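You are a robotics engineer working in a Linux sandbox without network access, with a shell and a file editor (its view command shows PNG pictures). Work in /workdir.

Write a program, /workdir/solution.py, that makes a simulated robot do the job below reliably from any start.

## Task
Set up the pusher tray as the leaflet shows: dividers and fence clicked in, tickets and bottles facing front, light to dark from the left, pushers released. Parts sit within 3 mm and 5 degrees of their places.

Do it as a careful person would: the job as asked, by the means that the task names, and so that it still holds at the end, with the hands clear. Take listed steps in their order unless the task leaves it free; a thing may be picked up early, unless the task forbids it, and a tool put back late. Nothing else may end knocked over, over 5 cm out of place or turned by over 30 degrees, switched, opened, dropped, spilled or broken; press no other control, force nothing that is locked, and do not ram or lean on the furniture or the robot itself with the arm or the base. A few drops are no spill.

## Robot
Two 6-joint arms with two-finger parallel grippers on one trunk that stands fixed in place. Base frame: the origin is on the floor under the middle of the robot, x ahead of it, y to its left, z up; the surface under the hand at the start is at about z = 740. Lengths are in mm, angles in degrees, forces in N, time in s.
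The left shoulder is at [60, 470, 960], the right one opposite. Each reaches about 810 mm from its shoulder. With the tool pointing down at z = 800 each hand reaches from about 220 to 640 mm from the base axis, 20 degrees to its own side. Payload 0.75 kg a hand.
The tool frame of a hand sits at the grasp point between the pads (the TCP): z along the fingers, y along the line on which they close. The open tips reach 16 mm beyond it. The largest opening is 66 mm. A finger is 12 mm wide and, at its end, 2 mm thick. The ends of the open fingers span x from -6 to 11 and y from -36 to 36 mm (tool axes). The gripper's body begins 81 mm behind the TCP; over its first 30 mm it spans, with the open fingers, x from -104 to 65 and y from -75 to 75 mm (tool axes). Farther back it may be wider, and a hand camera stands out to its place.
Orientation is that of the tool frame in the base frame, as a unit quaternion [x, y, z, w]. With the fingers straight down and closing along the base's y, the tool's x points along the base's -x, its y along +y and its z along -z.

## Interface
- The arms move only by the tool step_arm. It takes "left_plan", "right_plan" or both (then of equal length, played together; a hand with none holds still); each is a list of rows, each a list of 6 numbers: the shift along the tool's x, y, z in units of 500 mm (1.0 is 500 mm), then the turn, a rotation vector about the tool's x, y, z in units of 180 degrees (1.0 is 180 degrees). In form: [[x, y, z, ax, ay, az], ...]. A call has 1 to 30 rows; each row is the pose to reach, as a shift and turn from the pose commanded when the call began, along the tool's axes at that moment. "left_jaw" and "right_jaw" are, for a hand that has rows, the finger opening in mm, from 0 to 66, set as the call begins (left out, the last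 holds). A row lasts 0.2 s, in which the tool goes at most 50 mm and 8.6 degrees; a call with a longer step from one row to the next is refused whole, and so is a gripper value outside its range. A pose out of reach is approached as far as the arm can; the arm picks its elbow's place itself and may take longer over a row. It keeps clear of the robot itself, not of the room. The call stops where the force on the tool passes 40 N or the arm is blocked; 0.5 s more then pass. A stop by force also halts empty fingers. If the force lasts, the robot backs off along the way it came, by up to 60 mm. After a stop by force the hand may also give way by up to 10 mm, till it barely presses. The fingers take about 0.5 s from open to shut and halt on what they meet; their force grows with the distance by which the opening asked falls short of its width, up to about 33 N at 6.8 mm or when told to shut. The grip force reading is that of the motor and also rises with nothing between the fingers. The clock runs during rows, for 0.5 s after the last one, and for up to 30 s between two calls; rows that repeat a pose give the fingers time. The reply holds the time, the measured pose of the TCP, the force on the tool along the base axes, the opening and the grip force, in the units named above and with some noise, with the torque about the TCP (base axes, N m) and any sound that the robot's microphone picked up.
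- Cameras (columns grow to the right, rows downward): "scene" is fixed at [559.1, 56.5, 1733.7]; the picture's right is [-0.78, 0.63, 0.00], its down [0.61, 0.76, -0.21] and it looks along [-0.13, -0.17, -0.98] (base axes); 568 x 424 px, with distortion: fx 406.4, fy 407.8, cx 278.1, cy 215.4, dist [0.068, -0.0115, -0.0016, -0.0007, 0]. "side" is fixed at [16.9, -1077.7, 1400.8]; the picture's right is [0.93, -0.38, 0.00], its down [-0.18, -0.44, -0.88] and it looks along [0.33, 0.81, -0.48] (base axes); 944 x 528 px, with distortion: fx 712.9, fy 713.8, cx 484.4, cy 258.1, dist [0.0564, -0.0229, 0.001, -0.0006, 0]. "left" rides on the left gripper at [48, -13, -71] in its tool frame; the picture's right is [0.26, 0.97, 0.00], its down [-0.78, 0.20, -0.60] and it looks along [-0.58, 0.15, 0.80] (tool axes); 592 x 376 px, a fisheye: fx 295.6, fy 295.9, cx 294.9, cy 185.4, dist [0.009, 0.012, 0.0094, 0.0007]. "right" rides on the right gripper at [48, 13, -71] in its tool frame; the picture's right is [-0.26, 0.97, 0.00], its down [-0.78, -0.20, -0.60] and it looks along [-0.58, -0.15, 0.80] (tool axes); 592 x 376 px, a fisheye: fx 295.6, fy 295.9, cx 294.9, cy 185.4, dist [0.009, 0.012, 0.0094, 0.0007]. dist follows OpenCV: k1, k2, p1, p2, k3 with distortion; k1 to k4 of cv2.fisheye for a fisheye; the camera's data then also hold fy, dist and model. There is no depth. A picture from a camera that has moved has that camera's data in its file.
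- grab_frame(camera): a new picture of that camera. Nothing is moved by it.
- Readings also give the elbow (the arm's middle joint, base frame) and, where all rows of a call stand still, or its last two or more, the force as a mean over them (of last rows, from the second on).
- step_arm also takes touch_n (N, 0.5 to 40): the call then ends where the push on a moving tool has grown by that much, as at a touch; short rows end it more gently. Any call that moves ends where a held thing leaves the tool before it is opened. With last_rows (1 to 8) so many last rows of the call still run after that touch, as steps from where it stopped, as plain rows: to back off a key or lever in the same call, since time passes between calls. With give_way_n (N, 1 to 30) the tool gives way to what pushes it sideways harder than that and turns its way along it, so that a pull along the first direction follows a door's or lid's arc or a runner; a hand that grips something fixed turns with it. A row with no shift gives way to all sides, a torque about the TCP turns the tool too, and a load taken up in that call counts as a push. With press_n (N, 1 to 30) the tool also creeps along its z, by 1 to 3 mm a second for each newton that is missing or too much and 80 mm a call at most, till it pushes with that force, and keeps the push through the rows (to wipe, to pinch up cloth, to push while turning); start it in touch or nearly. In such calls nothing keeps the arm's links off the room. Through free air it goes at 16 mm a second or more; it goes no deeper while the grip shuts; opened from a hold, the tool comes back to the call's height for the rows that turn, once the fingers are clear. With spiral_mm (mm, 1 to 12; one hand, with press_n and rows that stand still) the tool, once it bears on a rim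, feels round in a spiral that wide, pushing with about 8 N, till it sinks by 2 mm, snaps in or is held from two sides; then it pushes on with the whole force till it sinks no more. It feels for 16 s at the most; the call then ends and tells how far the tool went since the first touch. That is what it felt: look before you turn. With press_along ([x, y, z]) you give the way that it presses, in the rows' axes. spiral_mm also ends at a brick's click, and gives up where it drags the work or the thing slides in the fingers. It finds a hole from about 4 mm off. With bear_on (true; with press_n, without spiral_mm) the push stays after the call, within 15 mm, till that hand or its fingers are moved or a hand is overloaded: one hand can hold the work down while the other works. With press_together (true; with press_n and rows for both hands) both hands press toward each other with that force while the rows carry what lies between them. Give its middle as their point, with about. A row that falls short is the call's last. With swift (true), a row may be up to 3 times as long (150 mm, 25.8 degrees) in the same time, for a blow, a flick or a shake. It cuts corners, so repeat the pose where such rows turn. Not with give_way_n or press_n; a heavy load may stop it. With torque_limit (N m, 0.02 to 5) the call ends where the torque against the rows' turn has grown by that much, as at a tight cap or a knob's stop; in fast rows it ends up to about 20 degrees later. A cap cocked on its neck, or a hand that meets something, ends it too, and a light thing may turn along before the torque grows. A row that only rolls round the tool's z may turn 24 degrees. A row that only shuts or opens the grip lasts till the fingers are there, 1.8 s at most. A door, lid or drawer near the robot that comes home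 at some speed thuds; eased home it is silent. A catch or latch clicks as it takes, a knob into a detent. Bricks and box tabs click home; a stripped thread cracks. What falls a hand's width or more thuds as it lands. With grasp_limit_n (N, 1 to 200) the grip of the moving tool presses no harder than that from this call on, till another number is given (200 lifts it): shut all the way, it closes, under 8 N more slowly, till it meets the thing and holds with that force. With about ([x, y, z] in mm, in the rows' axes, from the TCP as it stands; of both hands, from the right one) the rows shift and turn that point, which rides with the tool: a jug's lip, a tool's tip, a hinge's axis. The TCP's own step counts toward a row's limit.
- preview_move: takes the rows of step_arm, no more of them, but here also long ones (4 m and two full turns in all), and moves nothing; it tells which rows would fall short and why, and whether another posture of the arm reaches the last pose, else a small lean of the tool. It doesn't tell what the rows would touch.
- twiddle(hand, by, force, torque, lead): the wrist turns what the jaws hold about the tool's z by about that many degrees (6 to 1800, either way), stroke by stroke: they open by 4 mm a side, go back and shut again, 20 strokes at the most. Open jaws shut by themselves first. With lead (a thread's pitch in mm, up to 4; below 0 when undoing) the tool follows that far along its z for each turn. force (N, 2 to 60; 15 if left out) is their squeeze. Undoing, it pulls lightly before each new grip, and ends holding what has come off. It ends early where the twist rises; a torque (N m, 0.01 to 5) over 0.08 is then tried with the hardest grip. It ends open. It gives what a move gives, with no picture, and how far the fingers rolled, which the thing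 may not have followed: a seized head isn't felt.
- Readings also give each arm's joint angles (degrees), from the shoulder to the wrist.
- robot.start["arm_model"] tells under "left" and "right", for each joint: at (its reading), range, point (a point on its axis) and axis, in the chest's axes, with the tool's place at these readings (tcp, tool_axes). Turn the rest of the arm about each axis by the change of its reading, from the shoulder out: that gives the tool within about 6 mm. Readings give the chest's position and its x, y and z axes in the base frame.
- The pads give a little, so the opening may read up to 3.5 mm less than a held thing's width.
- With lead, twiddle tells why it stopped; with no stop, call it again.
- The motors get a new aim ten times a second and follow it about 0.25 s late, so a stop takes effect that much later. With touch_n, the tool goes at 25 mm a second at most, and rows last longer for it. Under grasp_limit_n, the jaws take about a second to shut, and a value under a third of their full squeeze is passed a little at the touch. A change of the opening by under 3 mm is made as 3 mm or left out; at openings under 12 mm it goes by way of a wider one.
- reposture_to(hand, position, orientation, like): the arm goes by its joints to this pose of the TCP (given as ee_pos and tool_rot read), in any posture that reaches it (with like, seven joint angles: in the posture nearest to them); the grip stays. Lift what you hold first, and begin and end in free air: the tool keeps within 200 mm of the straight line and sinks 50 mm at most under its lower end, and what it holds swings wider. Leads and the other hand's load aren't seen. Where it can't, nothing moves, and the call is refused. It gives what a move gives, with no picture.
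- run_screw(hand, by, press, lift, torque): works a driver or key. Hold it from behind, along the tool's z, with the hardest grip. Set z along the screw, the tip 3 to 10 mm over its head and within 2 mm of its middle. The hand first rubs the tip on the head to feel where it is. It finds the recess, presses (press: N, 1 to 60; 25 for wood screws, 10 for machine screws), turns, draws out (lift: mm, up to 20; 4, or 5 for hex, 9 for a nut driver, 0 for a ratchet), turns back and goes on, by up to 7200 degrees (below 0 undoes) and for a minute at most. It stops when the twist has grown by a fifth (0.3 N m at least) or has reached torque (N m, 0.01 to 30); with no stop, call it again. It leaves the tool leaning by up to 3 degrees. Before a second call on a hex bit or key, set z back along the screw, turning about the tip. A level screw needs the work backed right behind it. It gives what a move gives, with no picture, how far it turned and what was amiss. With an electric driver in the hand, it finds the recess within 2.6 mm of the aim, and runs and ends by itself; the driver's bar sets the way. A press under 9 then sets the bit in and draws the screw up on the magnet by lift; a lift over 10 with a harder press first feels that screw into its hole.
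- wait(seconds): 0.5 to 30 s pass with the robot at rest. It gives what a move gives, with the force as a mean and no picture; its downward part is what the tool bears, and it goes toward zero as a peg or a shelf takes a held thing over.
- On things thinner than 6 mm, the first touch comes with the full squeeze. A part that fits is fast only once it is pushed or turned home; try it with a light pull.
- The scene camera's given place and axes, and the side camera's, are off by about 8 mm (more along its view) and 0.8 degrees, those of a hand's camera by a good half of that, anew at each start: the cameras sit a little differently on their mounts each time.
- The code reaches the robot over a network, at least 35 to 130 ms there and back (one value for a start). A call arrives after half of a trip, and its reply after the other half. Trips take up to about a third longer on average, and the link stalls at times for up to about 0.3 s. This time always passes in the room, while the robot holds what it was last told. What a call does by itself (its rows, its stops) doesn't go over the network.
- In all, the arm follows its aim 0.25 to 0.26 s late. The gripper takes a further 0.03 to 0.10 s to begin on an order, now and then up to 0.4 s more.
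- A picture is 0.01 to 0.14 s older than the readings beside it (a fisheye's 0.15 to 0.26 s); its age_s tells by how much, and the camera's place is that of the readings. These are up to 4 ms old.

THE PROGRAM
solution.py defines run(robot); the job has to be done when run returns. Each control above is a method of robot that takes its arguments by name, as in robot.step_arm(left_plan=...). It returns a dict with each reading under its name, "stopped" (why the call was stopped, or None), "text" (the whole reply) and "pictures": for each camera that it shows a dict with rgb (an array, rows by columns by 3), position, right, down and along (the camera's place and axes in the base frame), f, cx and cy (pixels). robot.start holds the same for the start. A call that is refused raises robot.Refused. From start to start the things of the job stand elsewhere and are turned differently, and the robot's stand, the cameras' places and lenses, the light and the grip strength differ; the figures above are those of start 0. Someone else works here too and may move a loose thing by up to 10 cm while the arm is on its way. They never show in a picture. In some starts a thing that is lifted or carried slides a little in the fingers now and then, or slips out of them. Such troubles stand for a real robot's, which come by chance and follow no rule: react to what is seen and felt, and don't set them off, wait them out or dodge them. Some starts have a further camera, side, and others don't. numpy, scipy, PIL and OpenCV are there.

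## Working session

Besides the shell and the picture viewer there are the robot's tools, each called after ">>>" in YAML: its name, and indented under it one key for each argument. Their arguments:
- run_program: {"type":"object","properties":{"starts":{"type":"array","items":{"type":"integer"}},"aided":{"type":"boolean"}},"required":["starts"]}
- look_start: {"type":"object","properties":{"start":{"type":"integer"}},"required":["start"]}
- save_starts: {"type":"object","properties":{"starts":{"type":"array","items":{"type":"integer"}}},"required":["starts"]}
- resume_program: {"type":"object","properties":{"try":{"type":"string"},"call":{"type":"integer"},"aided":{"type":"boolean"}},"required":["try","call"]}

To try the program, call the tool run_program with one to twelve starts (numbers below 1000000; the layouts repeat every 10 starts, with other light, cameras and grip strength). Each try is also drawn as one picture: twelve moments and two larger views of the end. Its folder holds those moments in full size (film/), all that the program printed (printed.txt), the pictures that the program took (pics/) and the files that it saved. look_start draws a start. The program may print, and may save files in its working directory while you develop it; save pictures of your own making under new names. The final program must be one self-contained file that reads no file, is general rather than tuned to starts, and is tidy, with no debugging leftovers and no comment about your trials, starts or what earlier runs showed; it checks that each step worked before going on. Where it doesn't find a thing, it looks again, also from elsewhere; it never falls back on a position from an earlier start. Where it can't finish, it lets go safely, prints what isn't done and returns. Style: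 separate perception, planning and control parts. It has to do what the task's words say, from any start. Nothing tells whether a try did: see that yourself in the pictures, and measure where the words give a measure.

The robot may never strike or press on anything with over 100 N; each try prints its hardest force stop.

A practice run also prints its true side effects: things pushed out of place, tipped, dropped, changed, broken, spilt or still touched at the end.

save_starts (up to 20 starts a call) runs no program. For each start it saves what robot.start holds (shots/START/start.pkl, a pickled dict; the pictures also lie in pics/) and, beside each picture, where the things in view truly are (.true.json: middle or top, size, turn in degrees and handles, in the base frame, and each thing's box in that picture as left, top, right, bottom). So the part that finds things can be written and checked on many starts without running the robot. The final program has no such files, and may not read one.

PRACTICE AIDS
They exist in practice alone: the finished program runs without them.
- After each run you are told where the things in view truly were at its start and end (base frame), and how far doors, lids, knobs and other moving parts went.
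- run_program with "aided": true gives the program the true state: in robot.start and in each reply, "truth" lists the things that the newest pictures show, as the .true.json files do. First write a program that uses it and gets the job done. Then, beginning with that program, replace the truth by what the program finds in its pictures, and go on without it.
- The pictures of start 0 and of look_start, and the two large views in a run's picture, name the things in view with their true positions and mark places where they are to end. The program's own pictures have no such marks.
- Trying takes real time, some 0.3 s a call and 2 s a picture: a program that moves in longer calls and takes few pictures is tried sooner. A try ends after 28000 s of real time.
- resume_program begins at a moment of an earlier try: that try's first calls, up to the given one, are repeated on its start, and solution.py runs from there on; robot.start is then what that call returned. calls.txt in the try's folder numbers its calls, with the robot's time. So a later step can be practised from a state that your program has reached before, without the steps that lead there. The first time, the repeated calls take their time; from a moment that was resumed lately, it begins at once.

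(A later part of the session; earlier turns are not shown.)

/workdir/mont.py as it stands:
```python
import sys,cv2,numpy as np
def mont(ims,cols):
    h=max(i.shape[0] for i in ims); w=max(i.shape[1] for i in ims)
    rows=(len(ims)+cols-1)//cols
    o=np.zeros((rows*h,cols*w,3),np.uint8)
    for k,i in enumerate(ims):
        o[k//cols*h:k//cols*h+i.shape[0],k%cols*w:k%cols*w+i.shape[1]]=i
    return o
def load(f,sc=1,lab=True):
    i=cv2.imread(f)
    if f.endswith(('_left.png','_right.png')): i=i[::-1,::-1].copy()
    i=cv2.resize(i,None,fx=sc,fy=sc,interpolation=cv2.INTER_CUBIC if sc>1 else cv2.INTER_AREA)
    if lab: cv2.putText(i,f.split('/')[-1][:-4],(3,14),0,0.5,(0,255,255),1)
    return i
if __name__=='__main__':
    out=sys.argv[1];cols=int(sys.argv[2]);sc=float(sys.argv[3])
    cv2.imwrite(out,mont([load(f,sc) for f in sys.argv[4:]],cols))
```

View /workdir/v/a.png

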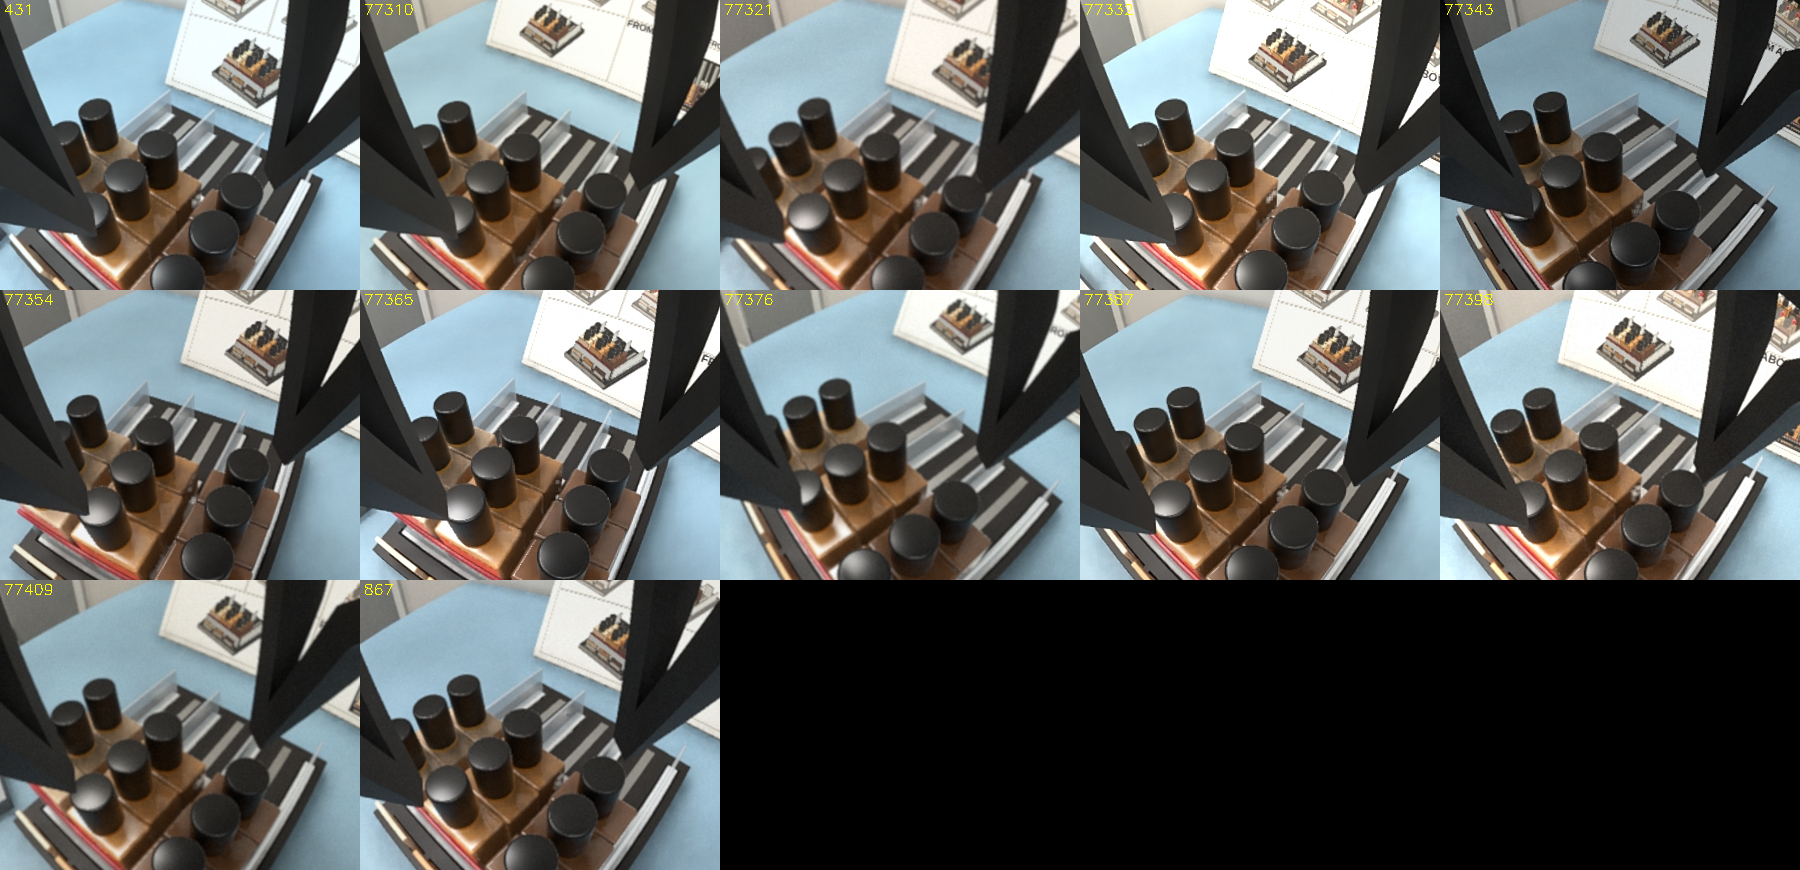

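```bash
cd /workdir; for s in 77321 77365 77376 77398; do echo "== $s"; cat runs/031_start$s/printed.txt; awk '$4=="reposture_to"{printf "%s ", $1} END{print ""}' runs/031_start$s/calls.txt; done
cat > /tmp/m.py <<'E'
import glob,sys,cv2,numpy as np
sys.path.insert(0,'/workdir')
from mont import mont
d='runs/031_start'+sys.argv[1]
calls=[l.split() for l in open(d+'/calls.txt')]
g=[int(c[0]) for c in calls if c[3]=='grab_frame']
pics=sorted((p for p in glob.glob(d+'/pics/*.png') if not p.split('/')[-1].startswith('000')),key=lambda p:int(p.split('/')[-1].split('_')[0]))
m=dict(zip(g,pics))
ims=[]
for r in [int(c[0]) for c in calls if c[3]=='reposture_to' and int(c[0])>20]:
    k=np.searchsorted(g,r)
    for w in g[k-4:k+1]:
        im=cv2.resize(cv2.imread(m[w]),(400,254),interpolation=cv2.INTER_AREA); cv2.putText(im,str(w),(5,20),0,0.7,(0,255,255),2); ims.append(im)
cv2.imwrite(sys.argv[2],mont(ims,5))
E
python3 /tmp/m.py 77376 v/a.png; python3 /tmp/m.py 77398 v/b.png; python3 /tmp/m.py 77365 v/c.png
```

```text
== 77321
Trouble: the right arm was stopped: stopped in row 6 (right hand): the held thing left the tool; the commanded pose is now the measured one
1 7 455 
== 77365
Trouble: the right arm was stopped: stopped in row 6 (right hand): the held thing left the tool; the commanded pose is now the measured one
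Trouble: the cocoa bottle does not go in
1 7 579 727 
== 77376
Trouble: the divider does not go in
Trouble: the tan bottle is not where it was put
Trouble: the right arm was stopped: stopped in row 6 (right hand): the held thing left the tool; the commanded pose is now the measured one
1 7 162 486 607 
== 77398
Trouble: the right hand cannot reach [458. -93. 884.]
1 7 639 
```

View /workdir/v/a.png

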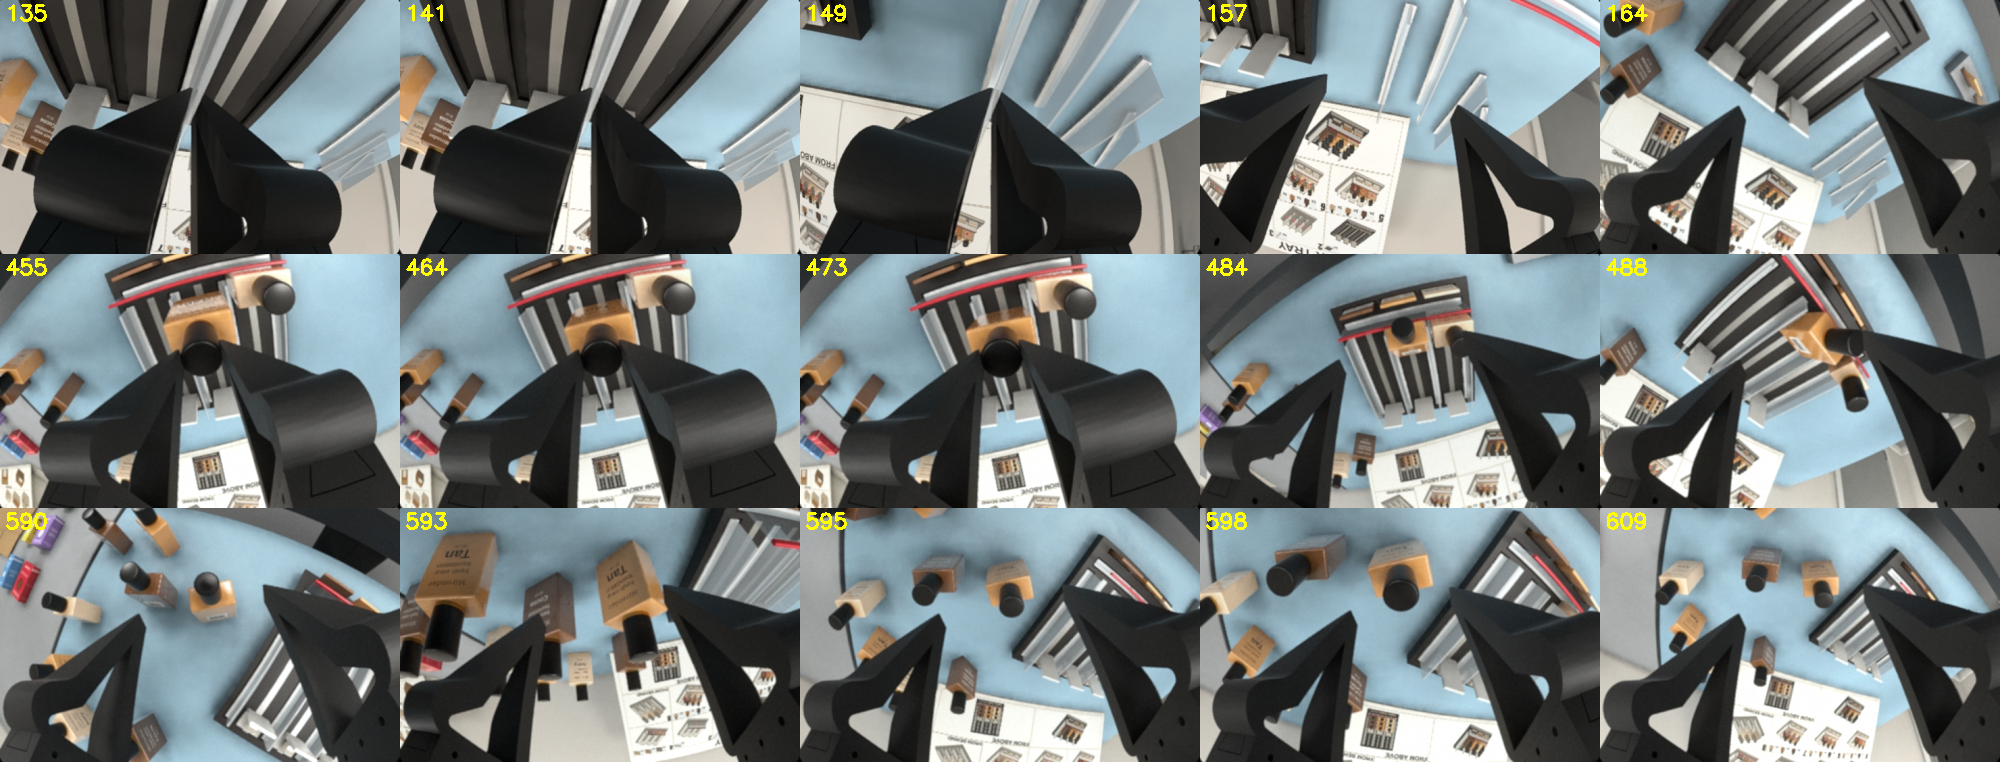

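View /workdir/v/b.png

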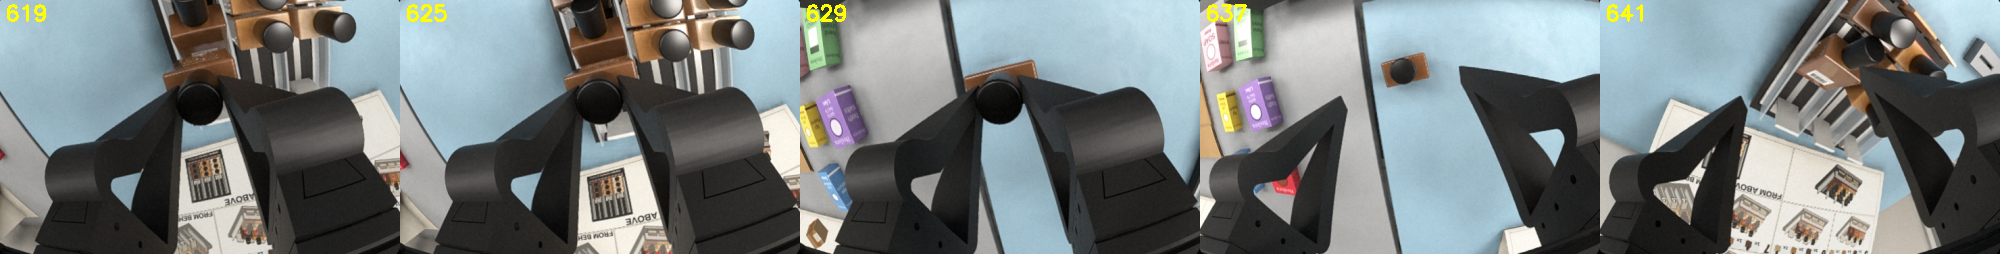

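View /workdir/v/c.png

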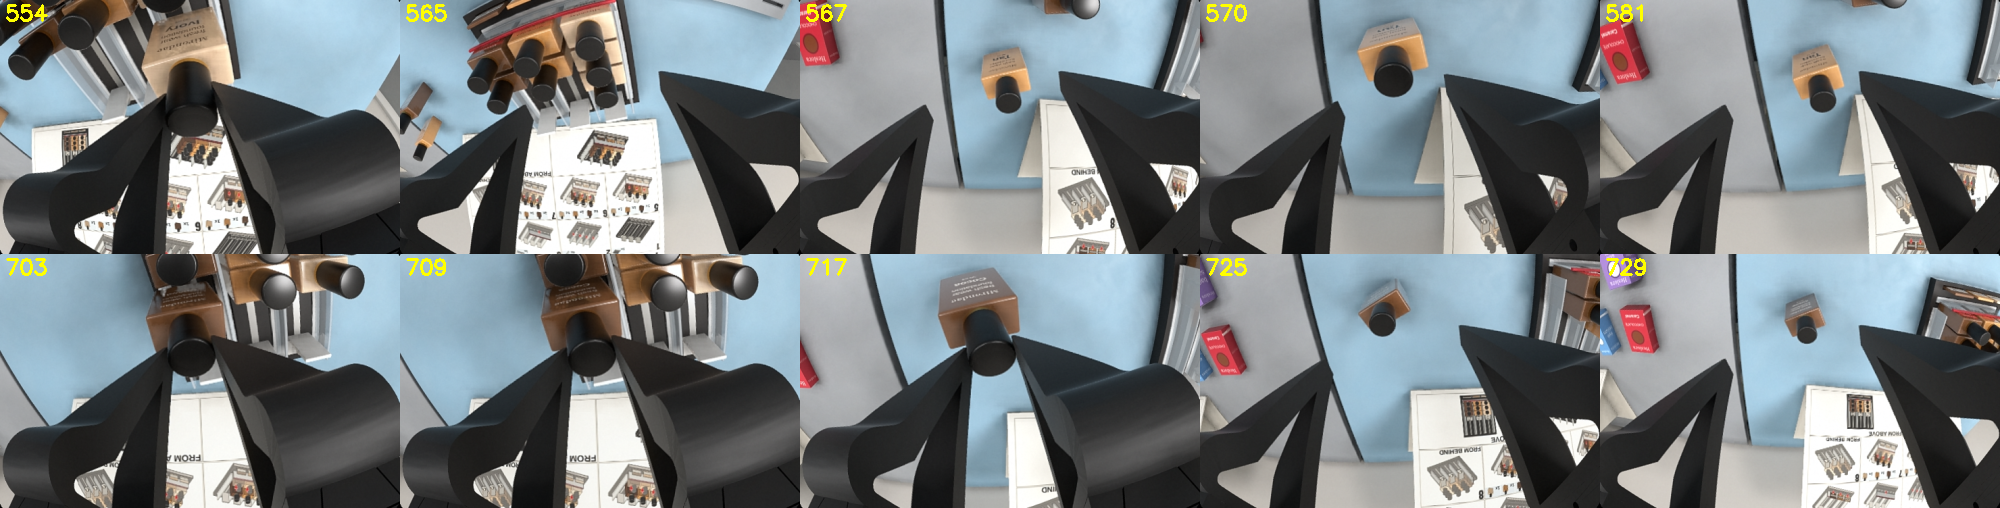

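```bash
cd /workdir; cat build.py; cat dev/s.py; ls dev; sed -n 1,200p dev/recorder.py 2>/dev/null
```

```text
"""build.py -> final; build.py dev [run tag] [extra.py]"""
import sys,glob,pickle,base64
src=''.join(open(f).read() for f in sorted(glob.glob('/workdir/src/*.py')))
a=sys.argv[1:]
if a:
    src+=open('/workdir/dev/job.py').read()
    if a[-1].endswith('.py'): src+='\n'+open(a.pop()).read()
    if len(a)>1:
        notes=pickle.load(open(f'/workdir/runs/{a[1]}/log.pkl','rb'))[2]
        n,_,k=[x for x in notes if x[1]=='check '+a[2]][-1]
        src+=f'\nRESUME=({n},{base64.b64encode(k["state"])!r})\n';print('resume at',n)
compile(src,'s','exec');open('/workdir/solution.py','w').write(src)
exec(open('/workdir/dev/u.py').read())
load(sys.argv[1]);story(int(sys.argv[2]),int(sys.argv[3]),len(sys.argv)>4)
a1.py
a10.py
a11.py
a12.py
a13.py
a14.py
a2.py
a3.py
a4.py
a5.py
a6.py
a7.py
a8.py
a9.py
b1.py
b2.py
b3.py
b4.py
b5.py
b6.py
b7.py
b8.py
b9.py
base.py
c1.py
c2.py
c3.py
cam.py
common.py
drops.py
drops2.py
drops3.py
e1.py
e2.py
e3.py
ed.py
ends.py
f1.py
f2.py
f3.py
f4.py
f5.py
f6.py
f7.py
f8.py
finger.pkl
g1.py
g2.py
g3.py
g4.py
h1.pkl
h1.py
h2.py
h3.py
h4.py
h5.py
h6.py
job.py
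k1.py
k2.py
l1.py
l2.py
l3.py
labels.pkl
m1.py
moved.py
n1.py
n10.py
n11.py
n12.py
n13.py
n14.py
n15.py
n16.py
n17.py
n18.py
n19.py
n2.py
n20.py
n21.py
n22.py
n23.py
n24.py
n25.py
n26.py
n27.py
n28.py
n29.py
n3.py
n30.py
n31.py
n32.py
n33.py
n34.py
n35.py
n36.py
n37.py
n38.py
n39.py
n4.py
n40.py
n41.py
n42.py
n43.py
n44.py
n45.py
n46.py
n47.py
n48.py
n5.py
n6.py
n7.py
n8.py
n9.py
p1.py
rec.py
s.py
t.py
trayfits.pkl
u.py
vol.py
x1.py
x2.py
x3.py
x6.py
x7.py
```

```bash
cd /workdir; cat src/h_hand.py
```

```text
# ======================================================================================
# Control: moving one hand
# ======================================================================================

JOINT_STIFFNESS = np.array([1.8, 3.8, 3.8, 1.0, 1.0, 0.47])      # N m per degree
# Degrees by which each joint gives under the weights at the elbow, the wrist and the tool, at 500 mm from its axis.
JOINT_SAG = np.array([[0, 0, 0], [0.8, 0.9, 0.05], [0, 0.79, 0.22], [0, 0, 1.44], [0, 0, 0.9], [0, 0, 0]])
SHORTEST_STRETCH, LONGEST_STRETCH = 190.0, 584.0                  # from the shoulder to the wrist
BASE_ROOM = 100.0                                                 # kept between the gripper and the arm's first axis
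POSTURE_RANGE = (-180, -180, -180, -103, 9, -180), (180, 180, 180, 103, 180, 180)     # the wrist stays bent down
EMPTY = 0.8                                                       # the opening of shut, empty fingers is less
ROW_UNITS = np.array([500.0] * 3 + [180.0] * 3)


class Trouble(Exception):
    """A step did not work out."""


class Hand:
    """One arm with its gripper and camera. Poses are true ones, as far as the calibration knows.

    The joints are soft and have friction: each trails its command by a lag, which lies at one end
    of a band while the joint moves. The commands given here lead the wanted angles by that lag.
    """

    def __init__(self, robot, side):
        self.robot, self.side = robot, side
        self.sign = 1 if side == "left" else -1
        self.read_links = Linkage(robot.start["arm_model"][side], pose(robot.start["chest position"]))
        self.links = self.read_links
        self.mount, self.balance = MOUNTS[side], np.ones(3)
        self.take(robot.start)
        self.commanded = self.angles.copy()
        self.bias = np.zeros(6)
        self.heard = ""
        self.barred = []                    # postures that the arm has failed to reach
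        self.load = self.grasp = None       # the thing held, and the tool's pose in its frame
        self.refuge = None                  # where that thing can be set down, and the opening that frees it

    def take(self, reply):
        """Take over the readings of a reply."""
        angles = np.array(reply[self.side + "_joint angles"], float)[self.read_links.moving]
        tool, rates = self.read_links.rates(angles)
        miss = np.array(reply[self.side + "_ee_pos"]) - tool[:3, 3]
        self.angles = angles + rates[:3].T @ np.linalg.solve(rates[:3] @ rates[:3].T + 25 * np.eye(3), miss)
        self.opening = reply[self.side + "_gripper_width"]

    @property
    def tool(self):
        return self.links.forward(self.angles)

    def lead(self, angles, senses):
        """The command that brings the joints to these angles, as they turn in the given senses."""
        tool, points, axes = self.read_links.chain(angles)
        weights = np.array([points[2], points[4], tool[:3, 3]])
        moments = np.einsum("jwk,jk->jw", np.cross(weights - points[:, None], DOWN), axes) / 500
        play = np.array([0.27, 0.11 + 0.69 * abs(moments[1, 1]), 0.41, 0.05, 0.09, 0.25])
        return angles + self.bias - (JOINT_SAG * moments).sum(axis=1) + senses * play

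    def posture(self, goal, margin=0.0):
        """Joint angles for a pose of the tool, with the elbow up and the wrist bent down; None if there are none."""
        if self.links.stretch(goal) > LONGEST_STRETCH + 25:
            return None
        angles = self.links.estimate(goal)
        return angles if self.allowed(angles, margin) else None

    def allowed(self, angles, margin=0.0):
        low, high = np.clip(self.read_links.limits.T, *POSTURE_RANGE)
        spare = np.clip(3 + margin / 2, 1, 3)
        if (angles < low + spare).any() or (angles > high - spare).any():
            return False
        tool = self.read_links.forward(angles)
        off_base = np.hypot(*(carry(tool, BODY_POINTS) - self.read_links.shoulder)[:, :2].T).min()
        return (SHORTEST_STRETCH + margin < self.read_links.stretch(tool) < LONGEST_STRETCH - margin
                and off_base > BASE_ROOM + margin)

    def reaches(self, *goals, margin=0.0):
        return all(angles is not None and all(np.abs(angles - other).max() > 6 for other in self.barred)
                   for angles in (self.posture(goal, margin) for goal in goals))

    def way(self, start, end, count):
        """Steps between two postures, each as evenly spaced joint angles and a pose on the tool's straight line."""
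        first, last = self.links.forward(start)[:3, 3], self.links.forward(end)[:3, 3]
        for part in np.arange(1, count + 1) / count:
            angles = start + part * (end - start)
            yield angles, pose(first + part * (last - first), self.links.forward(angles)[:3, :3])

    def course(self, goals, pace):
        """Joint angles, one set for a row, that lead the tool along straight lines through the goals."""
        course, start = [], self.angles
        for goal in goals:
            end = self.posture(goal, -4.0)
            if end is None:
                raise Trouble("the %s hand cannot reach %s" % (self.side, np.round(goal[:3, 3])))
            end = self.links.solve(goal, end)
            count = int(max(1, np.ceil(norm((goal - self.links.forward(start))[:3, 3]) / pace),
                            np.ceil(np.abs(end - start).max() / min(7.0, 1.0 + pace / 4))))
            for midway, tool in self.way(start, end, count):
                angles = self.links.solve(tool, midway)
                course.append(angles if self.allowed(angles, -6.0) else midway)
            start = end
        return course

    def send(self, commands, jaw=None, hold=1, **options):
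        """Play joint commands as rows."""
        aims, last = [], self.commanded
        for command in commands:
            step = as_six(inverse(self.read_links.forward(last)) @ self.read_links.forward(command))
            count = int(max(1, np.ceil(norm(step[:3]) / 46), np.ceil(norm(step[3:]) / 8.0)))
            aims += [last + (command - last) * part / count for part in range(1, count + 1)]
            last = command
        aims += [last] * hold
        while aims:
            back = inverse(self.read_links.forward(self.commanded))
            steps = [as_six(back @ self.read_links.forward(aim)) for aim in aims[:30]]
            count = next((i for i, step in enumerate(steps) if i and norm(step[3:]) > 150), len(steps))
            options[self.side + "_plan"] = [(step / ROW_UNITS).tolist() for step in steps[:count]]
            if jaw is not None:
                options[self.side + "_jaw"] = float(jaw)
            reply = self.robot.step_arm(**options)
            self.take(reply)
            self.heard += " ".join(str(value) for key, value in reply.items() if "sound" in key or "heard" in key)
            self.commanded, aims = aims[count - 1], aims[count:]
            if reply["stopped"]:
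                if "measured one" in reply["text"]:
                    self.commanded = self.angles.copy()
                raise Trouble("the %s arm was stopped: %s" % (self.side, reply["stopped"]))
            if "out of reach" in reply["text"]:
                self.give_in(last, "the %s arm fell short" % self.side)
            if self.load and self.opening < EMPTY:
                raise Trouble("the %s hand has lost the %s" % (self.side, self.load))

    def follow(self, course, jaw=None, hold=2, free=True, **options):
        """Lead the joints through a course of angles. `free` says that nothing else holds the tool back."""
        steps = np.diff([self.angles] + course, axis=0)
        travel = np.abs(steps).sum(axis=0)
        senses = np.sign(steps) * (travel > 0.06)
        self.send([self.lead(angles, sense) for angles, sense in zip(course, senses)], jaw, hold, **options)
        if free:
            if norm((self.tool - self.links.forward(course[-1]))[:3, 3]) > 15:
                self.give_in(course[-1], "the %s hand is held back" % self.side)
            self.bias += 0.06 * np.abs(senses[-1]) * (self.commanded - self.lead(self.angles, senses[-1]))

    def move(self, *goals, pace=35.0, jaw=None, within=None, **options):
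        """Go through the goals; with `within`, correct the last pose till it is that near (mm)."""
        self.follow(self.course(goals, pace), jaw, **options)
        for _ in range(4 if within else 0):
            if self.miss(goals[-1]) > within:
                self.follow(self.course(goals[-1:], 10.0), **options)

    def miss(self, goal):
        """How far the tool is off a pose, in mm; height counts less, and a degree as a mm."""
        tool = self.tool
        return norm(np.r_[(tool - goal)[:3, 3] * (1, 1, 0.4), turn_vector(inverse(goal) @ tool)])

    def press(self, force, hold=2):
        """Press down with a force (N) on what the tool touches."""
        torque = np.degrees(self.links.rates(self.angles)[1][:3].T @ (0, 0, -force)) / 1000
        command = self.lead(self.angles, np.tanh(torque / 0.2)) + torque / JOINT_STIFFNESS
        self.send(np.linspace(self.commanded, command, 4)[1:], hold=hold)

    def grip(self, opening, rows=3, **options):
        self.send([], opening, rows, **options)

    def settle_in(self, angles):
        """Go to joint angles by the robot's own means, after which its commanded pose is known exactly."""
        aim = self.read_links.forward(angles)
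        like = np.zeros(7)
        like[self.read_links.moving] = angles
        self.take(self.robot.reposture_to(hand=self.side, position=aim[:3, 3].tolist(), like=like.tolist(),
                                          orientation=Rotation.from_matrix(aim[:3, :3]).as_quat().tolist()))
        self.commanded = angles

    def give_in(self, angles, reason):
        """Stop straining toward joint angles that the arm does not reach."""
        self.barred.append(angles)
        self.commanded = self.lead(self.angles, 0)
        self.settle_in(self.commanded)
        raise Trouble(reason)

    def look(self, masked=True):
        view = View(self.robot.grab_frame(camera=self.side)["pictures"][self.side], self.balance)
        view.pose = self.tool @ self.mount
        if masked:
            view.blocked = finger_mask(view, self.mount, self.opening)
        return view
```

```bash
cd /workdir; cat dev/job.py; cat dev/u.py; grep -n "def locate" -A95 src/c_view.py
```

```text
import pickle, sys, traceback, zlib, base64, time, io
np.set_printoptions(precision=2,suppress=True,linewidth=200)
QUIET=True
_SH=dict(TRAY=TRAY,PUSHER=PUSHER,TICKET=TICKET,BOTTLE=BOTTLE,DIVIDER=DIVIDER,FENCE=FENCE)
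def _ids():
    d={'shape '+k:v for k,v in _SH.items()}
    d.update({'slot %d'%i:s for i,s in enumerate(SLOTS+STOPOVERS)});return d
def freeze(o):
    ids={id(v):k for k,v in _ids().items()};memo={}
    def f(x):
        if id(x) in ids: return ('@id',ids[id(x)])
        if isinstance(x,Rec) or type(x).__name__=='Robot': return ('@robot',)
        if isinstance(x,View): return None
        if isinstance(x,Shape): return ('@tray',)
        if type(x).__name__ in('Job','Hand','Linkage','Scene','Thing','Transfer','Slot','Grasp'):
            if id(x) in memo: return ('@ref',memo[id(x)])
            memo[id(x)]=len(memo);n=memo[id(x)];return ('@obj',n,type(x).__name__,{k:f(v) for k,v in x.__dict__.items()})
        if isinstance(x,list): return [f(v) for v in x]
        if isinstance(x,tuple): return ('@tuple',[f(v) for v in x])
        if isinstance(x,dict): return ('@dict',[(f(k),f(v)) for k,v in x.items()])
        return x
    return zlib.compress(pickle.dumps(f(o)))
def thaw(b,robot=None):
    ids=_ids();memo={}
    def f(x):
        if isinstance(x,list): return [f(v) for v in x]
        if isinstance(x,tuple) and x and isinstance(x[0],str):
            if x[0]=='@tuple': return tuple(f(v) for v in x[1])
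            if x[0]=='@id': return ids[x[1]]
            if x[0]=='@robot': return robot
            if x[0]=='@tray': return None
            if x[0]=='@ref': return memo[x[1]]
            if x[0]=='@dict': return {f(k):f(v) for k,v in x[1]}
            if x[0]=='@obj':
                c=globals()[x[2]];o=memo[x[1]]=c.__new__(c);o.__dict__.update({k:f(v) for k,v in x[3].items()})
                if x[2]=='Scene' and o.tray_shape is None:o.tray_shape=tray_shape(o.parked)
                if x[2]=='Scene' and not hasattr(o,'holder'):o.holder=[];o.ledges=[(f[0]@shift(z=12),RACK_BOX[1][:2]+10) for f in o.fixtures[1:]]
                if x[2]=='Scene' and not hasattr(o,'palette'):o.palette={(sh,sd):np.median([t.colour for t in o.things if t.shape is sh and t.shade==sd],axis=0) for sh in LABELS for sd in SHADES} if o.things and all(getattr(t,'colour',None) is not None for t in o.things if t.shape in LABELS) else {}
                if x[2]=='Hand' and not hasattr(o,'balance'):o.balance=np.ones(3)
                if x[2]=='Thing' and not hasattr(o,'searches'):o.searches=0
                if x[2]=='Hand' and not hasattr(o,'barred'):o.barred=[];o.refuge=None
                if x[2]=='Job' and not hasattr(o,'out'):
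                    o.out=[o.working] if o.working else []
                    if o.working:o.working.refuge=o.refuge
                return o
        return x
    return f(pickle.loads(zlib.decompress(b)))
class Rec:
    def __init__(s,robot,n=0):
        s.r=robot;s.start=robot.start;s.Refused=robot.Refused;s.n=n;s.log=[];s.notes=[];s.hands=[]
    def __getattr__(s,name):
        if name.startswith('__'): raise AttributeError(name)
        f=getattr(s.r,name)
        def g(**k):
            o=f(**k);s.n+=1
            d={a:b for a,b in o.items() if a not in('pictures','text')}
            fr=sys._getframe(1);st=[]
            while fr and len(st)<9: st.append(fr.f_code.co_name);fr=fr.f_back
            d['stack']=st
            if o.get('stopped'): d['text']=o['text']
            if name=='grab_frame':
                d['pic']={a:b for a,b in o['pictures'][k['camera']].items() if a!='rgb'}
                for h in s.hands:
                    if h.side==k['camera']: d.update(tool=h.tool,mount=h.mount,opening=h.opening,angles=h.angles,balance=h.balance)
            else: d.pop('truth',None)
            s.log.append((s.n,name,k,d))
            return o
        return g
    def note(s,tag,**k): s.notes.append((s.n,tag,k))
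    def save(s): pickle.dump(({a:b for a,b in s.start.items() if a!='pictures'},s.log,s.notes),open('log.pkl','wb'))
_run=run
def run(robot):
    global locate,print
    rec=Rec(robot);loc=locate;pr=print
    def locate(views,shape,guess,spread,*a,**k):
        f=loc(views,shape,guess,spread,*a,**k);fr=sys._getframe(1)
        rec.note('fit',shape=shape.name,by=(fr.f_code.co_name,fr.f_back.f_code.co_name),guess=guess,pose=f.pose,share=f.share,n=f.looked_for,views=len(views));return f
    def print(*a):
        if any(isinstance(x,Exception) and not isinstance(x,Trouble) for x in a): pr('BUG',traceback.format_exc()[-400:])
        rec.note('print',text=' '.join(map(str,a)));pr(rec.n,' '.join(map(str,a)).replace('array','').replace('.,',',').replace('  ',' ')[:75])
    def wrapm(cls,name,before=None,after=None):
        m=getattr(cls,name,None)
        if m is None:return
        def w(self,*a,**k):
            if before:before(self,*a)
            r=m(self,*a,**k)
            if after:after(self,r,*a,**k)
            return r
        setattr(cls,name,w)
    init=Job.__init__
    def new(self,r):
        if 'RESUME' in globals(): rec.n=RESUME[0];self.__dict__.update(thaw(base64.b64decode(RESUME[1]),rec).__dict__)
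        else: init(self,r)
        rec.hands=self.hands;rec.job=self
    Job.__init__=new
    wrapm(Job,'advance',lambda j:rec.note('check '+open_slots(j.scene)[0].name,state=freeze(j)))
    wrapm(Job,'recover',lambda j:rec.note('check recover %d'%j.troubles,state=freeze(j)))
    wrapm(Job,'inspect',lambda j:rec.note('check inspect',state=freeze(j)))
    wrapm(Job,'identify',lambda j,t:rec.note('identify',thing=str(t),pose=t.pose))
    wrapm(Scene,'find_again',None,lambda s,r,v,t,*a:print('find',t,'LOST %s'%(None if r is None else r.round()) if t.lost else (t.middle.round(),round(tilt_of(t.pose)),round(yaw_of(t.pose)))))
    wrapm(Job,'survey',lambda j:rec.note('check survey',state=freeze(j)))
    wrapm(Job,'release',lambda j,l,*a:rec.note('check pusher %d'%l,state=freeze(j)))
    wrapm(Job,'pick',lambda j,t,*a:rec.note('pick',side=t.hand.side,thing=str(t.thing),pose=t.thing.pose,grasp=t.grasp.tool,slot=t.slot.name if t.slot else 'table',place=t.place,cost=t.cost))
    wrapm(Hand,'take',None,lambda h,r,*a,**k:rec.log and rec.log[-1][3].update(tool=h.tool))
    wrapm(Job,'lower',None,lambda j,r,h,s,*a,**k:r<(6.5 if s.clicks else 4) or print('high',s.name,round(r,1)))
    wrapm(Hand,'move',None,lambda h,r,*a,**k:rec.log[-1][3].update(goal=a[-1]))
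    t0=time.process_time();global MOST_TROUBLES;MOST_TROUBLES=globals().get('DEV_TROUBLES',4)
    try: (experiment if 'experiment' in globals() else _run)(rec)
    except Exception: pr(rec.n,traceback.format_exc()[-500:])
    try: rec.note('check end',state=freeze(rec.job))
    except Exception: pass
    pr('calls',rec.n,'cpu',round(time.process_time()-t0))
    rec.save()
import sys,json,glob,os,pickle,time
sys.path.insert(0,'/workdir');os.chdir('/workdir')
for _f in sorted(glob.glob('/workdir/src/*.py')): exec(compile(open(_f).read(),_f,'exec'))
from mont import mont
np.set_printoptions(precision=2,suppress=True,linewidth=200)
def show(c,sc=1.5,gam=1.0):
    im=(255*(c.rgb[...,::-1]/255.)**gam).astype(np.uint8)
    im=cv2.resize(im,None,fx=sc,fy=sc,interpolation=cv2.INTER_CUBIC)
    return im
def dots(im,uv,col=(0,0,255),sc=1.5,r=1):
    for p in (np.asarray(uv).reshape(-1,2)+.5)*sc-.5:
        if np.abs(p).max()<1e4: cv2.circle(im,tuple(np.round(p*16).astype(int)),int(r*16),col,-1,cv2.LINE_AA,4)
def maskline(im,view,sc=1.5):
    for c in cv2.findContours(view.blocked,cv2.RETR_LIST,cv2.CHAIN_APPROX_NONE)[0]: dots(im,c[::4,0],(0,255,255),sc,.7)
def flip(im): return im[::-1,::-1].copy()
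def chest(st): return pose(st['chest position'])
def reading(o,h): return pose(o[h+'_ee_pos'],Rotation.from_quat(o[h+'_tool_rot']).as_matrix())
def load(run):
    global START,LOG,NOTES,RUN
    RUN=glob.glob(f'runs/{run}*')[0] if not os.path.isdir(f'runs/{run}') else f'runs/{run}'
    START,LOG,NOTES=pickle.load(open(RUN+'/log.pkl','rb'))
    global FILES
    fs=sorted(glob.glob(RUN+'/pics/*.png'),key=lambda f:int(os.path.basename(f).split('_')[0]));ns=[n for n,_ in pics()];FILES=dict(zip(ns[::-1],fs[::-1]))
    return LOG
BAL={};ALTER=lambda im:im
def balance():
    BAL.clear();n0=[x[0] for x in NOTES if x[1]=='check survey'][0];j=job('survey');out={}
    for h in j.hands:
        vs=[view(n) for n in [n for n,c in pics() if n<n0 and c==h.side][-3:]]
        for v in vs: v.pose=h.links.forward(v.d['angles'])@h.mount
        out[h.side]=colour_balance([(v,locate([v],TRAY,j.scene.tray,(3,3,3,1,1,1)).pose) for v in vs])
    BAL.update(out)
def pics(): return [(n,k['camera']) for n,name,k,d in LOG if name=='grab_frame']
def view(n):
    _,_,k,d=[x for x in LOG if x[0]==n][0]
    v=View(dict(d['pic'],rgb=ALTER(cv2.imread(FILES[n])[...,::-1])),d.get('balance',BAL.get(k['camera'],np.ones(3))));v.d=d;v.n=n;v.side=k['camera']
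    if 'tool' in d: v.tool=d['tool'];v.mount=d['mount'];v.pose=d['tool']@d['mount'];v.blocked=finger_mask(v,d['mount'],d['opening'])
    return v
def lab(im,t): cv2.putText(im,str(t),(3,14),0,0.5,(0,255,255),1);return im
def sheet(ns,cols=3,sc=1,out='v/a.png',gam=1.0):
    cv2.imwrite(out,mont([lab(flip(show(view(n),sc,gam)) if view(n).side in('left','right') else show(view(n),sc,gam),n) for n in ns],cols))
def moves(a,b,h='left'):
    K=Linkage(START['arm_model'][h],chest(START))
    for n,name,k,d in LOG:
        if a<=n<=b and name=='step_arm' and h+'_plan' in k:
            print(n,len(k[h+'_plan']),np.array(k[h+'_plan'][-1])*ROW_UNITS,'pos',d[h+'_ee_pos'],'q',np.array(d[h+'_joint angles'])[K.moving],'F',d.get(h+'_mean force',d[h+'_wrist_force']),d[h+'_gripper_width'],d['stopped'] or '',{a:b for a,b in d.items() if not a.startswith(('left_','right_','chest','time','stopped','left joints','right joints'))} or '')
def lags(h='left',T=None):
    K=Linkage(START['arm_model'][h],chest(START));q=K.home.copy();T=K.home_tool if T is None else T;out=[]
    for n,name,k,d in LOG:
        if name=='reposture_to' and k['hand']==h: T=pose(k['position'],Rotation.from_quat(k['orientation']).as_matrix())
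        elif name=='step_arm' and h+'_plan' in k: T=T@nudge(np.array(k[h+'_plan'][-1])*ROW_UNITS)
        else: continue
        qm=np.array(d[h+'_joint angles'])[K.moving]
        if d['stopped']: T=reading(d,h)
        qc=K.solve(T,qm);out.append((n,qc,qm,d))
    return out
def crop(v,cx,cy,w,h,sc,gam=1.0,pts=None):
    im=show(v,sc,gam)
    if pts is not None: dots(im,pts,sc=sc,r=1)
    im=flip(im);return im[max(0,int((cy-h/2)*sc)):int((cy+h/2)*sc),max(0,int((cx-w/2)*sc)):int((cx+w/2)*sc)]
def state(tag):
    n,_,k=[x for x in NOTES if x[1]=='check '+tag][-1];hs,st=pickle.loads(k['state']);H={}
    for d in hs:
        h=Hand.__new__(Hand);h.__dict__.update(d)
        for k in('links','read_links'):
            l=Linkage.__new__(Linkage);l.__dict__.update(d[k]);setattr(h,k,l)
        H[h.side]=h
    return H,st
def tagged(tag,side=None): return [v for v in (view(n) for n,t,_ in NOTES if t==tag) if side in(None,v.side)]
def truths(W): return [(t['name'],W@flat_pose(t['centre'][0],t['centre'][1],t['foot_top_z'][0],t['yaw']+90)) for t in START['truth']]
def overlay(v,shape,T,sc=3,boxes=(),w=200,h=200):
    im=show(v,sc);ps=[]
    for e,c in zip(shape.layers,((0,0,255),(0,255,0),(255,0,255))):
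        p=edge_pixels(v,e,inverse(v.pose)@T,[(inverse(T)@f,a,b) for f,a,b in boxes])[1];dots(im,p,c,sc,1);ps.append(p)
    p=np.concatenate(ps);c=(p.min(0)+p.max(0))/2 if len(p) else v.size/2
    x=int(np.clip(c[0]-w/2,0,v.size[0]-w)*sc);y=int(np.clip(c[1]-h/2,0,v.size[1]-h)*sc)
    im=im[y:y+int(h*sc),x:x+int(w*sc)];return flip(im) if v.fisheye else im
def close_views(tag,key,starts=range(20,30),run='009'):
    out=[]
    for s in starts:
        load(f'{run}_start{s}');H,(tray,W)=state('cal');TT=[T for n,T in truths(W) if key in n]
        for v in tagged(tag):
            T=min(TT,key=lambda T:norm((inverse(T)@v.tool)[:2,3]-((-10,0) if 'side' in tag else (-40,0))));v.s=s;v.all=truths(W);out.append((v,T))
    return out
_j=open('/workdir/dev/job.py').read();exec(_j[_j.index('import pickle'):_j.index('_run=run')])
def job(tag):
    return fix(_job(tag))
def fix(j):
    if j.scene and not hasattr(j.scene,"holder"): j.scene.holder=[];j.scene.ledges=[(f[0]@shift(z=12),RACK_BOX[1][:2]+10) for f in j.scene.fixtures[1:]]
    return j
def _job(tag):
    return thaw([x for x in NOTES if x[1]=='check '+tag][-1][2]['state'])
def tpose(t):
    T=flat_pose(t['centre'][0],t['centre'][1],t['foot_top_z'][0],t['yaw']+90)
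    return T@spin(z=-90) if 'ticket' in t['name'] else T
def truth_at(n):
    for m,name,k,d in LOG[::-1]:
        if m<=n and 'truth' in d: return d['truth']
    return START.get('truth',[])
def W0():
    S=[thaw(x[2]['state']).scene for x in NOTES if x[1].startswith('check')][0]
    return S.tray@inverse(tpose([t for t in START['truth'] if 'tray' in t['name']][0])) if 'truth' in START else np.eye(4)
def story(a=0,b=9999,mv=False):
    W=W0();ev=[(n,1,t,k) for n,t,k in NOTES]+[(n,0,name,(k,d)) for n,name,k,d in LOG];ev.sort(key=lambda e:e[:2])
    f1=lambda x:' '.join('%.1f'%v for v in x)
    for n,_,t,k in ev:
        if not a<=n<=b: continue
        if t=='fit' and (k['by'][1] in ('colour','take_stock','read','is_gone') or k['by'][0]=='search'): continue
        if t=='fit':
            c=[W@tpose(x) for x in truth_at(n) if k['shape'] in x['name']];e=''
            if c:
                T=min(c,key=lambda T:norm((T-k['pose'])[:3,3]));e=as_six(inverse(T)@k['pose']) if (inverse(T)@k['pose'])[0,0]>0 else as_six(inverse(T@spin(z=180))@k['pose']);e=f1(e) if norm(e[:3])<25 else ''
            print(n,'  ',k['shape'],k['by'][0] if k['by'][0]!='measure' else k['by'][1],'%.2f/%d'%(k['share'],k['n']),'| d',f1(as_six(inverse(k['guess'])@k['pose'])),'| err',e)
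        elif t=='pick': print(n,'PICK',k['side'],k['thing'],'->',k['slot'],'p%.0f h%.0f'%(pitch_of(k['grasp']),heading_of(k['grasp'])),f1(k['pose'][:3,3]))
        elif t=='print': print(n,'PRINT',k['text'])
        elif t=='step_arm':
            k,d=k;s='left' if 'left_plan' in k else 'right'
            if d['stopped'] or 'heard' in d or mv:
                print(n,d['stack'][1:3],f1(d['tool'][:3,3]) if 'tool' in d else '','miss '+f1(np.r_[(d['tool']-d['goal'])[:3,3]]) if 'goal' in d and 'tool' in d else '','F',f1(d.get(s+'_mean force',d[s+'_wrist_force'])),'w',d[s+'_gripper_width'],d.get('heard',''),(d['stopped'] or '')[:120])
```

```bash
cd /workdir; grep -n "class Grasp" -A125 src/g_plan.py; grep -n "BOTTLE = " -B3 -A14 src/e_things.py
```

```text
99:class Grasp:
100-    """A pose of the tool in a thing's frame, with a cost and the opening that leaves the thing free.
101-
102-    For a grasp `by_edges`, the fingertips go on down to what the thing lies on, and they squeeze gently.
103-    """
104-
105-    def __init__(self, cost, tool, jaw, on_cap=False, by_edges=False):
106-        self.cost, self.tool, self.jaw, self.on_cap, self.by_edges = cost, tool, jaw, on_cap, by_edges
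107-
108-    def squared(self, tool):
109-        """The grasp that a pose of the tool becomes as the shutting fingers draw the thing into their middle."""
110-        closing = unit(tool[:3, 1] * (1, 1, 0)) if self.on_cap else self.tool[:3, 1]
111-        rotation = turn(np.degrees(np.cross(tool[:3, 1], closing))) @ tool[:3, :3]
112-        middle = np.zeros(3) if self.on_cap else self.tool[:3, 3]
113-        return pose(tool[:3, 3] - closing * (closing @ (tool[:3, 3] - middle)), rotation)
114-
115-
116-def top_grasps(shape):
117-    """Grasps of a thing that stands."""
118-    height, jaw = GRASP_HEIGHT[shape], JAW[shape]
119-    for pitch in range(0, 50, 5):
120-        cost = (pitch / 30) ** 2
121-        if shape is BOTTLE:
122-            for heading in range(-180, 180, 10):
123-                yield Grasp(cost + (heading / 25) ** 2, pointing(0, 0, height, heading, pitch), jaw, True)
124-        else:
125-            for heading in (0, 180):
126-                for along in (0,) if shape is TICKET else (0, -10, -20, -30, 10, 20):
127-                    yield Grasp(cost + (along / 12) ** 2, spin(z=heading) @ pointing(along, 0, height, 0, pitch), jaw)
128-
129-
130-def slanted_grasps():
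131-    """Grasps of a bottle that lies: by its body, or by its cap."""
132-    back = shift(-2.7, 0, -10)
133-    for pitch in (*range(-135, -20, 15), *range(30, 140, 15)):
134-        cost = ((abs(pitch) - 50) / 25) ** 2
135-        for heading, half in zip((0, 90, 180, 270), 2 * BOTTLE_HALF[::-1]):
136-            for height in (48, 36):
137-                yield Grasp(cost + (48 - height) / 12, pointing(0, 0, height, heading, pitch) @ back, 2 * half + 12)
138-        for heading in range(0, 360, 15):
139-            yield Grasp(cost + 4, pointing(0, 0, 78, heading, pitch) @ back, JAW[BOTTLE], True)
140-
141-
142-def flat_grasps(shape):
143-    """Grasps of a fallen rail or ticket that leave its top free: by its edges, or a ticket by its faces."""
144-    tip, top = shift(-FINGER_TIP_NEAR[0], 0, -17), shape.high[2]
145-    if shape is TICKET:
146-        spots, across, width = [(0, 0, 12), (0, 0, 20)], 90, 2 * TICKET_HALF[0]
147-    else:
148-        spots, across, width = [(x, 0, top / 2) for x in (-60, -42, 42, 60)], 0, top
149-    for spot, face, flip, pitch in itertools.product(spots, (90, -90), (0, 180), range(0, 50, 10)):
150-        tool = shift(*spot) @ spin(x=face) @ pointing(0, 0, 3, across + flip, pitch) @ tip
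151-        yield Grasp((pitch / 18) ** 2 + (spot[0] / 50) ** 2, tool, width + 14, by_edges=True)
152-    for angle, flip in itertools.product(range(75, 290, 15), (0, 180)) if shape is TICKET else ():
153-        yield Grasp(((abs(angle - 180) - 70) / 40) ** 2,
154-                    shift(z=17) @ spin(y=angle) @ pointing(0, 0, 26, flip), JAW[TICKET] + 4)
155-
156-
157-def strain(hand, tool):
158-    """A cost that grows as the arm nears its full stretch or the hand turns back on it; None beyond that."""
159-    toward = tool[:3, 3] - hand.links.shoulder
160-    twist = abs(wrap(heading_of(tool) - np.degrees(np.arctan2(toward[1], toward[0]))))
161-    stretch = hand.links.stretch(shift(z=35) @ tool)
162-    if twist > 140 or stretch > LONGEST_STRETCH + 10:
163-        return None
164-    return (max(stretch - 540, 0) / 25) ** 2 + (twist / 110) ** 4
165-
166-
167-def wrist_cost(hand, tool):
168-    """A cost for a forearm that is rolled far or a wrist that is nearly straight."""
169-    roll, bend = hand.posture(tool)[3:5]
170-    return (roll / 60) ** 2 + (max(30 - bend, 0) / 12) ** 2
171-
172-
173-def crowding(room):
174-    """A cost for the room that is left round the gripper."""
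175-    return (max(8 - room, 0) / 5) ** 2 + 20 * (room < 1)
176-
177-
178-def staleness(thing, hand, grasp):
179-    """A cost for trying again what has failed."""
180-    return 2.5 * sum(hand is other and norm(as_six(inverse(grasp.tool) @ tool)) < 9 for other, tool in thing.tried)
181-
182-
183-class Transfer:
184-    """A hand takes a thing by a grasp to a place in the tray's frame.
185-
186-    That is in a slot, or in the air if the other hand takes it `onward` from there, or else on the table.
187-    """
188-
189-    def __init__(self, cost, hand, thing, grasp, place, slot=None, onward=None):
190-        self.cost, self.hand, self.thing, self.grasp, self.place = cost, hand, thing, grasp, place
191-        self.slot, self.onward = slot, onward
192-
193-
194-def cheapest(transfers):
195-    return min(filter(None, transfers), key=lambda each: each.cost, default=None)
196-
197-
198-def direct_transfer(hands, scene, thing, start, slot, holder=()):
199-    """The best way for one hand to take a thing by its top from a pose to a slot, or None.
200-
201-    `holder` are the boxes of a gripper that holds the thing at first.
202-    """
203-    places = [slot.place] + [slot.place @ spin(z=180)] * (thing.shape in (DIVIDER, FENCE))
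204-    options = []
205-    for hand, place, grasp in itertools.product(hands, places, top_grasps(thing.shape)):
206-        strains = [strain(hand, end @ grasp.tool) for end in (start, scene.tray @ place)]
207-        if None not in strains:
208-            cost = grasp.cost + sum(strains) + staleness(thing, hand, grasp)
209-            options.append(Transfer(cost, hand, thing, grasp, place, slot))
210-    solids, points, best = scene.solids(thing), gripper_points(JAW[thing.shape]), None
211-    for option in sorted(options, key=lambda each: each.cost):
212-        if best and option.cost > best.cost:
213-            break
214-        tool = option.grasp.tool
215-        ends = [start @ tool, scene.tray @ option.place @ tool]
216-        if option.hand.reaches(*ends, shift(z=35) @ ends[0], scene.tray @ slot.hover(20) @ option.place @ tool):
217-            option.cost += sum(crowding(clearance(carry(end, points), boxes))
218-                               for end, boxes in zip(ends, (solids + list(holder), solids)))
219-            best = cheapest([best, option])
220-    return best
221-
222-
223-def access(hand, place, grasp, solids):
224-    """The cost of coming down to a thing's grasp, or None if the hand can't."""
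142-BOARD_LEAN = shift(z=4) @ spin(y=-61)
143-BOARD = Shape("leaflet", [Edges("pale", top_outline((0, -210), (300, 210), 0), 12.0)],
144-              [((0, -210, -150), (300, 210, 0))], 25.0, {})
145:TRAY, PUSHER, BOTTLE = tray_shape(LANES), pusher_shape(), bottle_shape()
146-TICKET, RACK = ticket_shape("ticket", [0.0]), ticket_shape("row of tickets", RACK_PLACES)
147-DIVIDER, FENCE = rail_shape("divider", 160.0, 38.0), rail_shape("fence", 158.0, 48.5, 44.5)
148-
149-
150-# ======================================================================================
151-# Perception: finding and measuring things
152-# ======================================================================================
153-
154-def locate(views, shape, guess, spread, boxes=(), reach=8, about=None):
155-    """Fit a thing's pose in the room to pictures.
156-
157-    `spread` is the doubt of the guess along and about the thing's own axes, or those of the frame `about`.
158-    """
159-    pivot = guess if about is None else about
```

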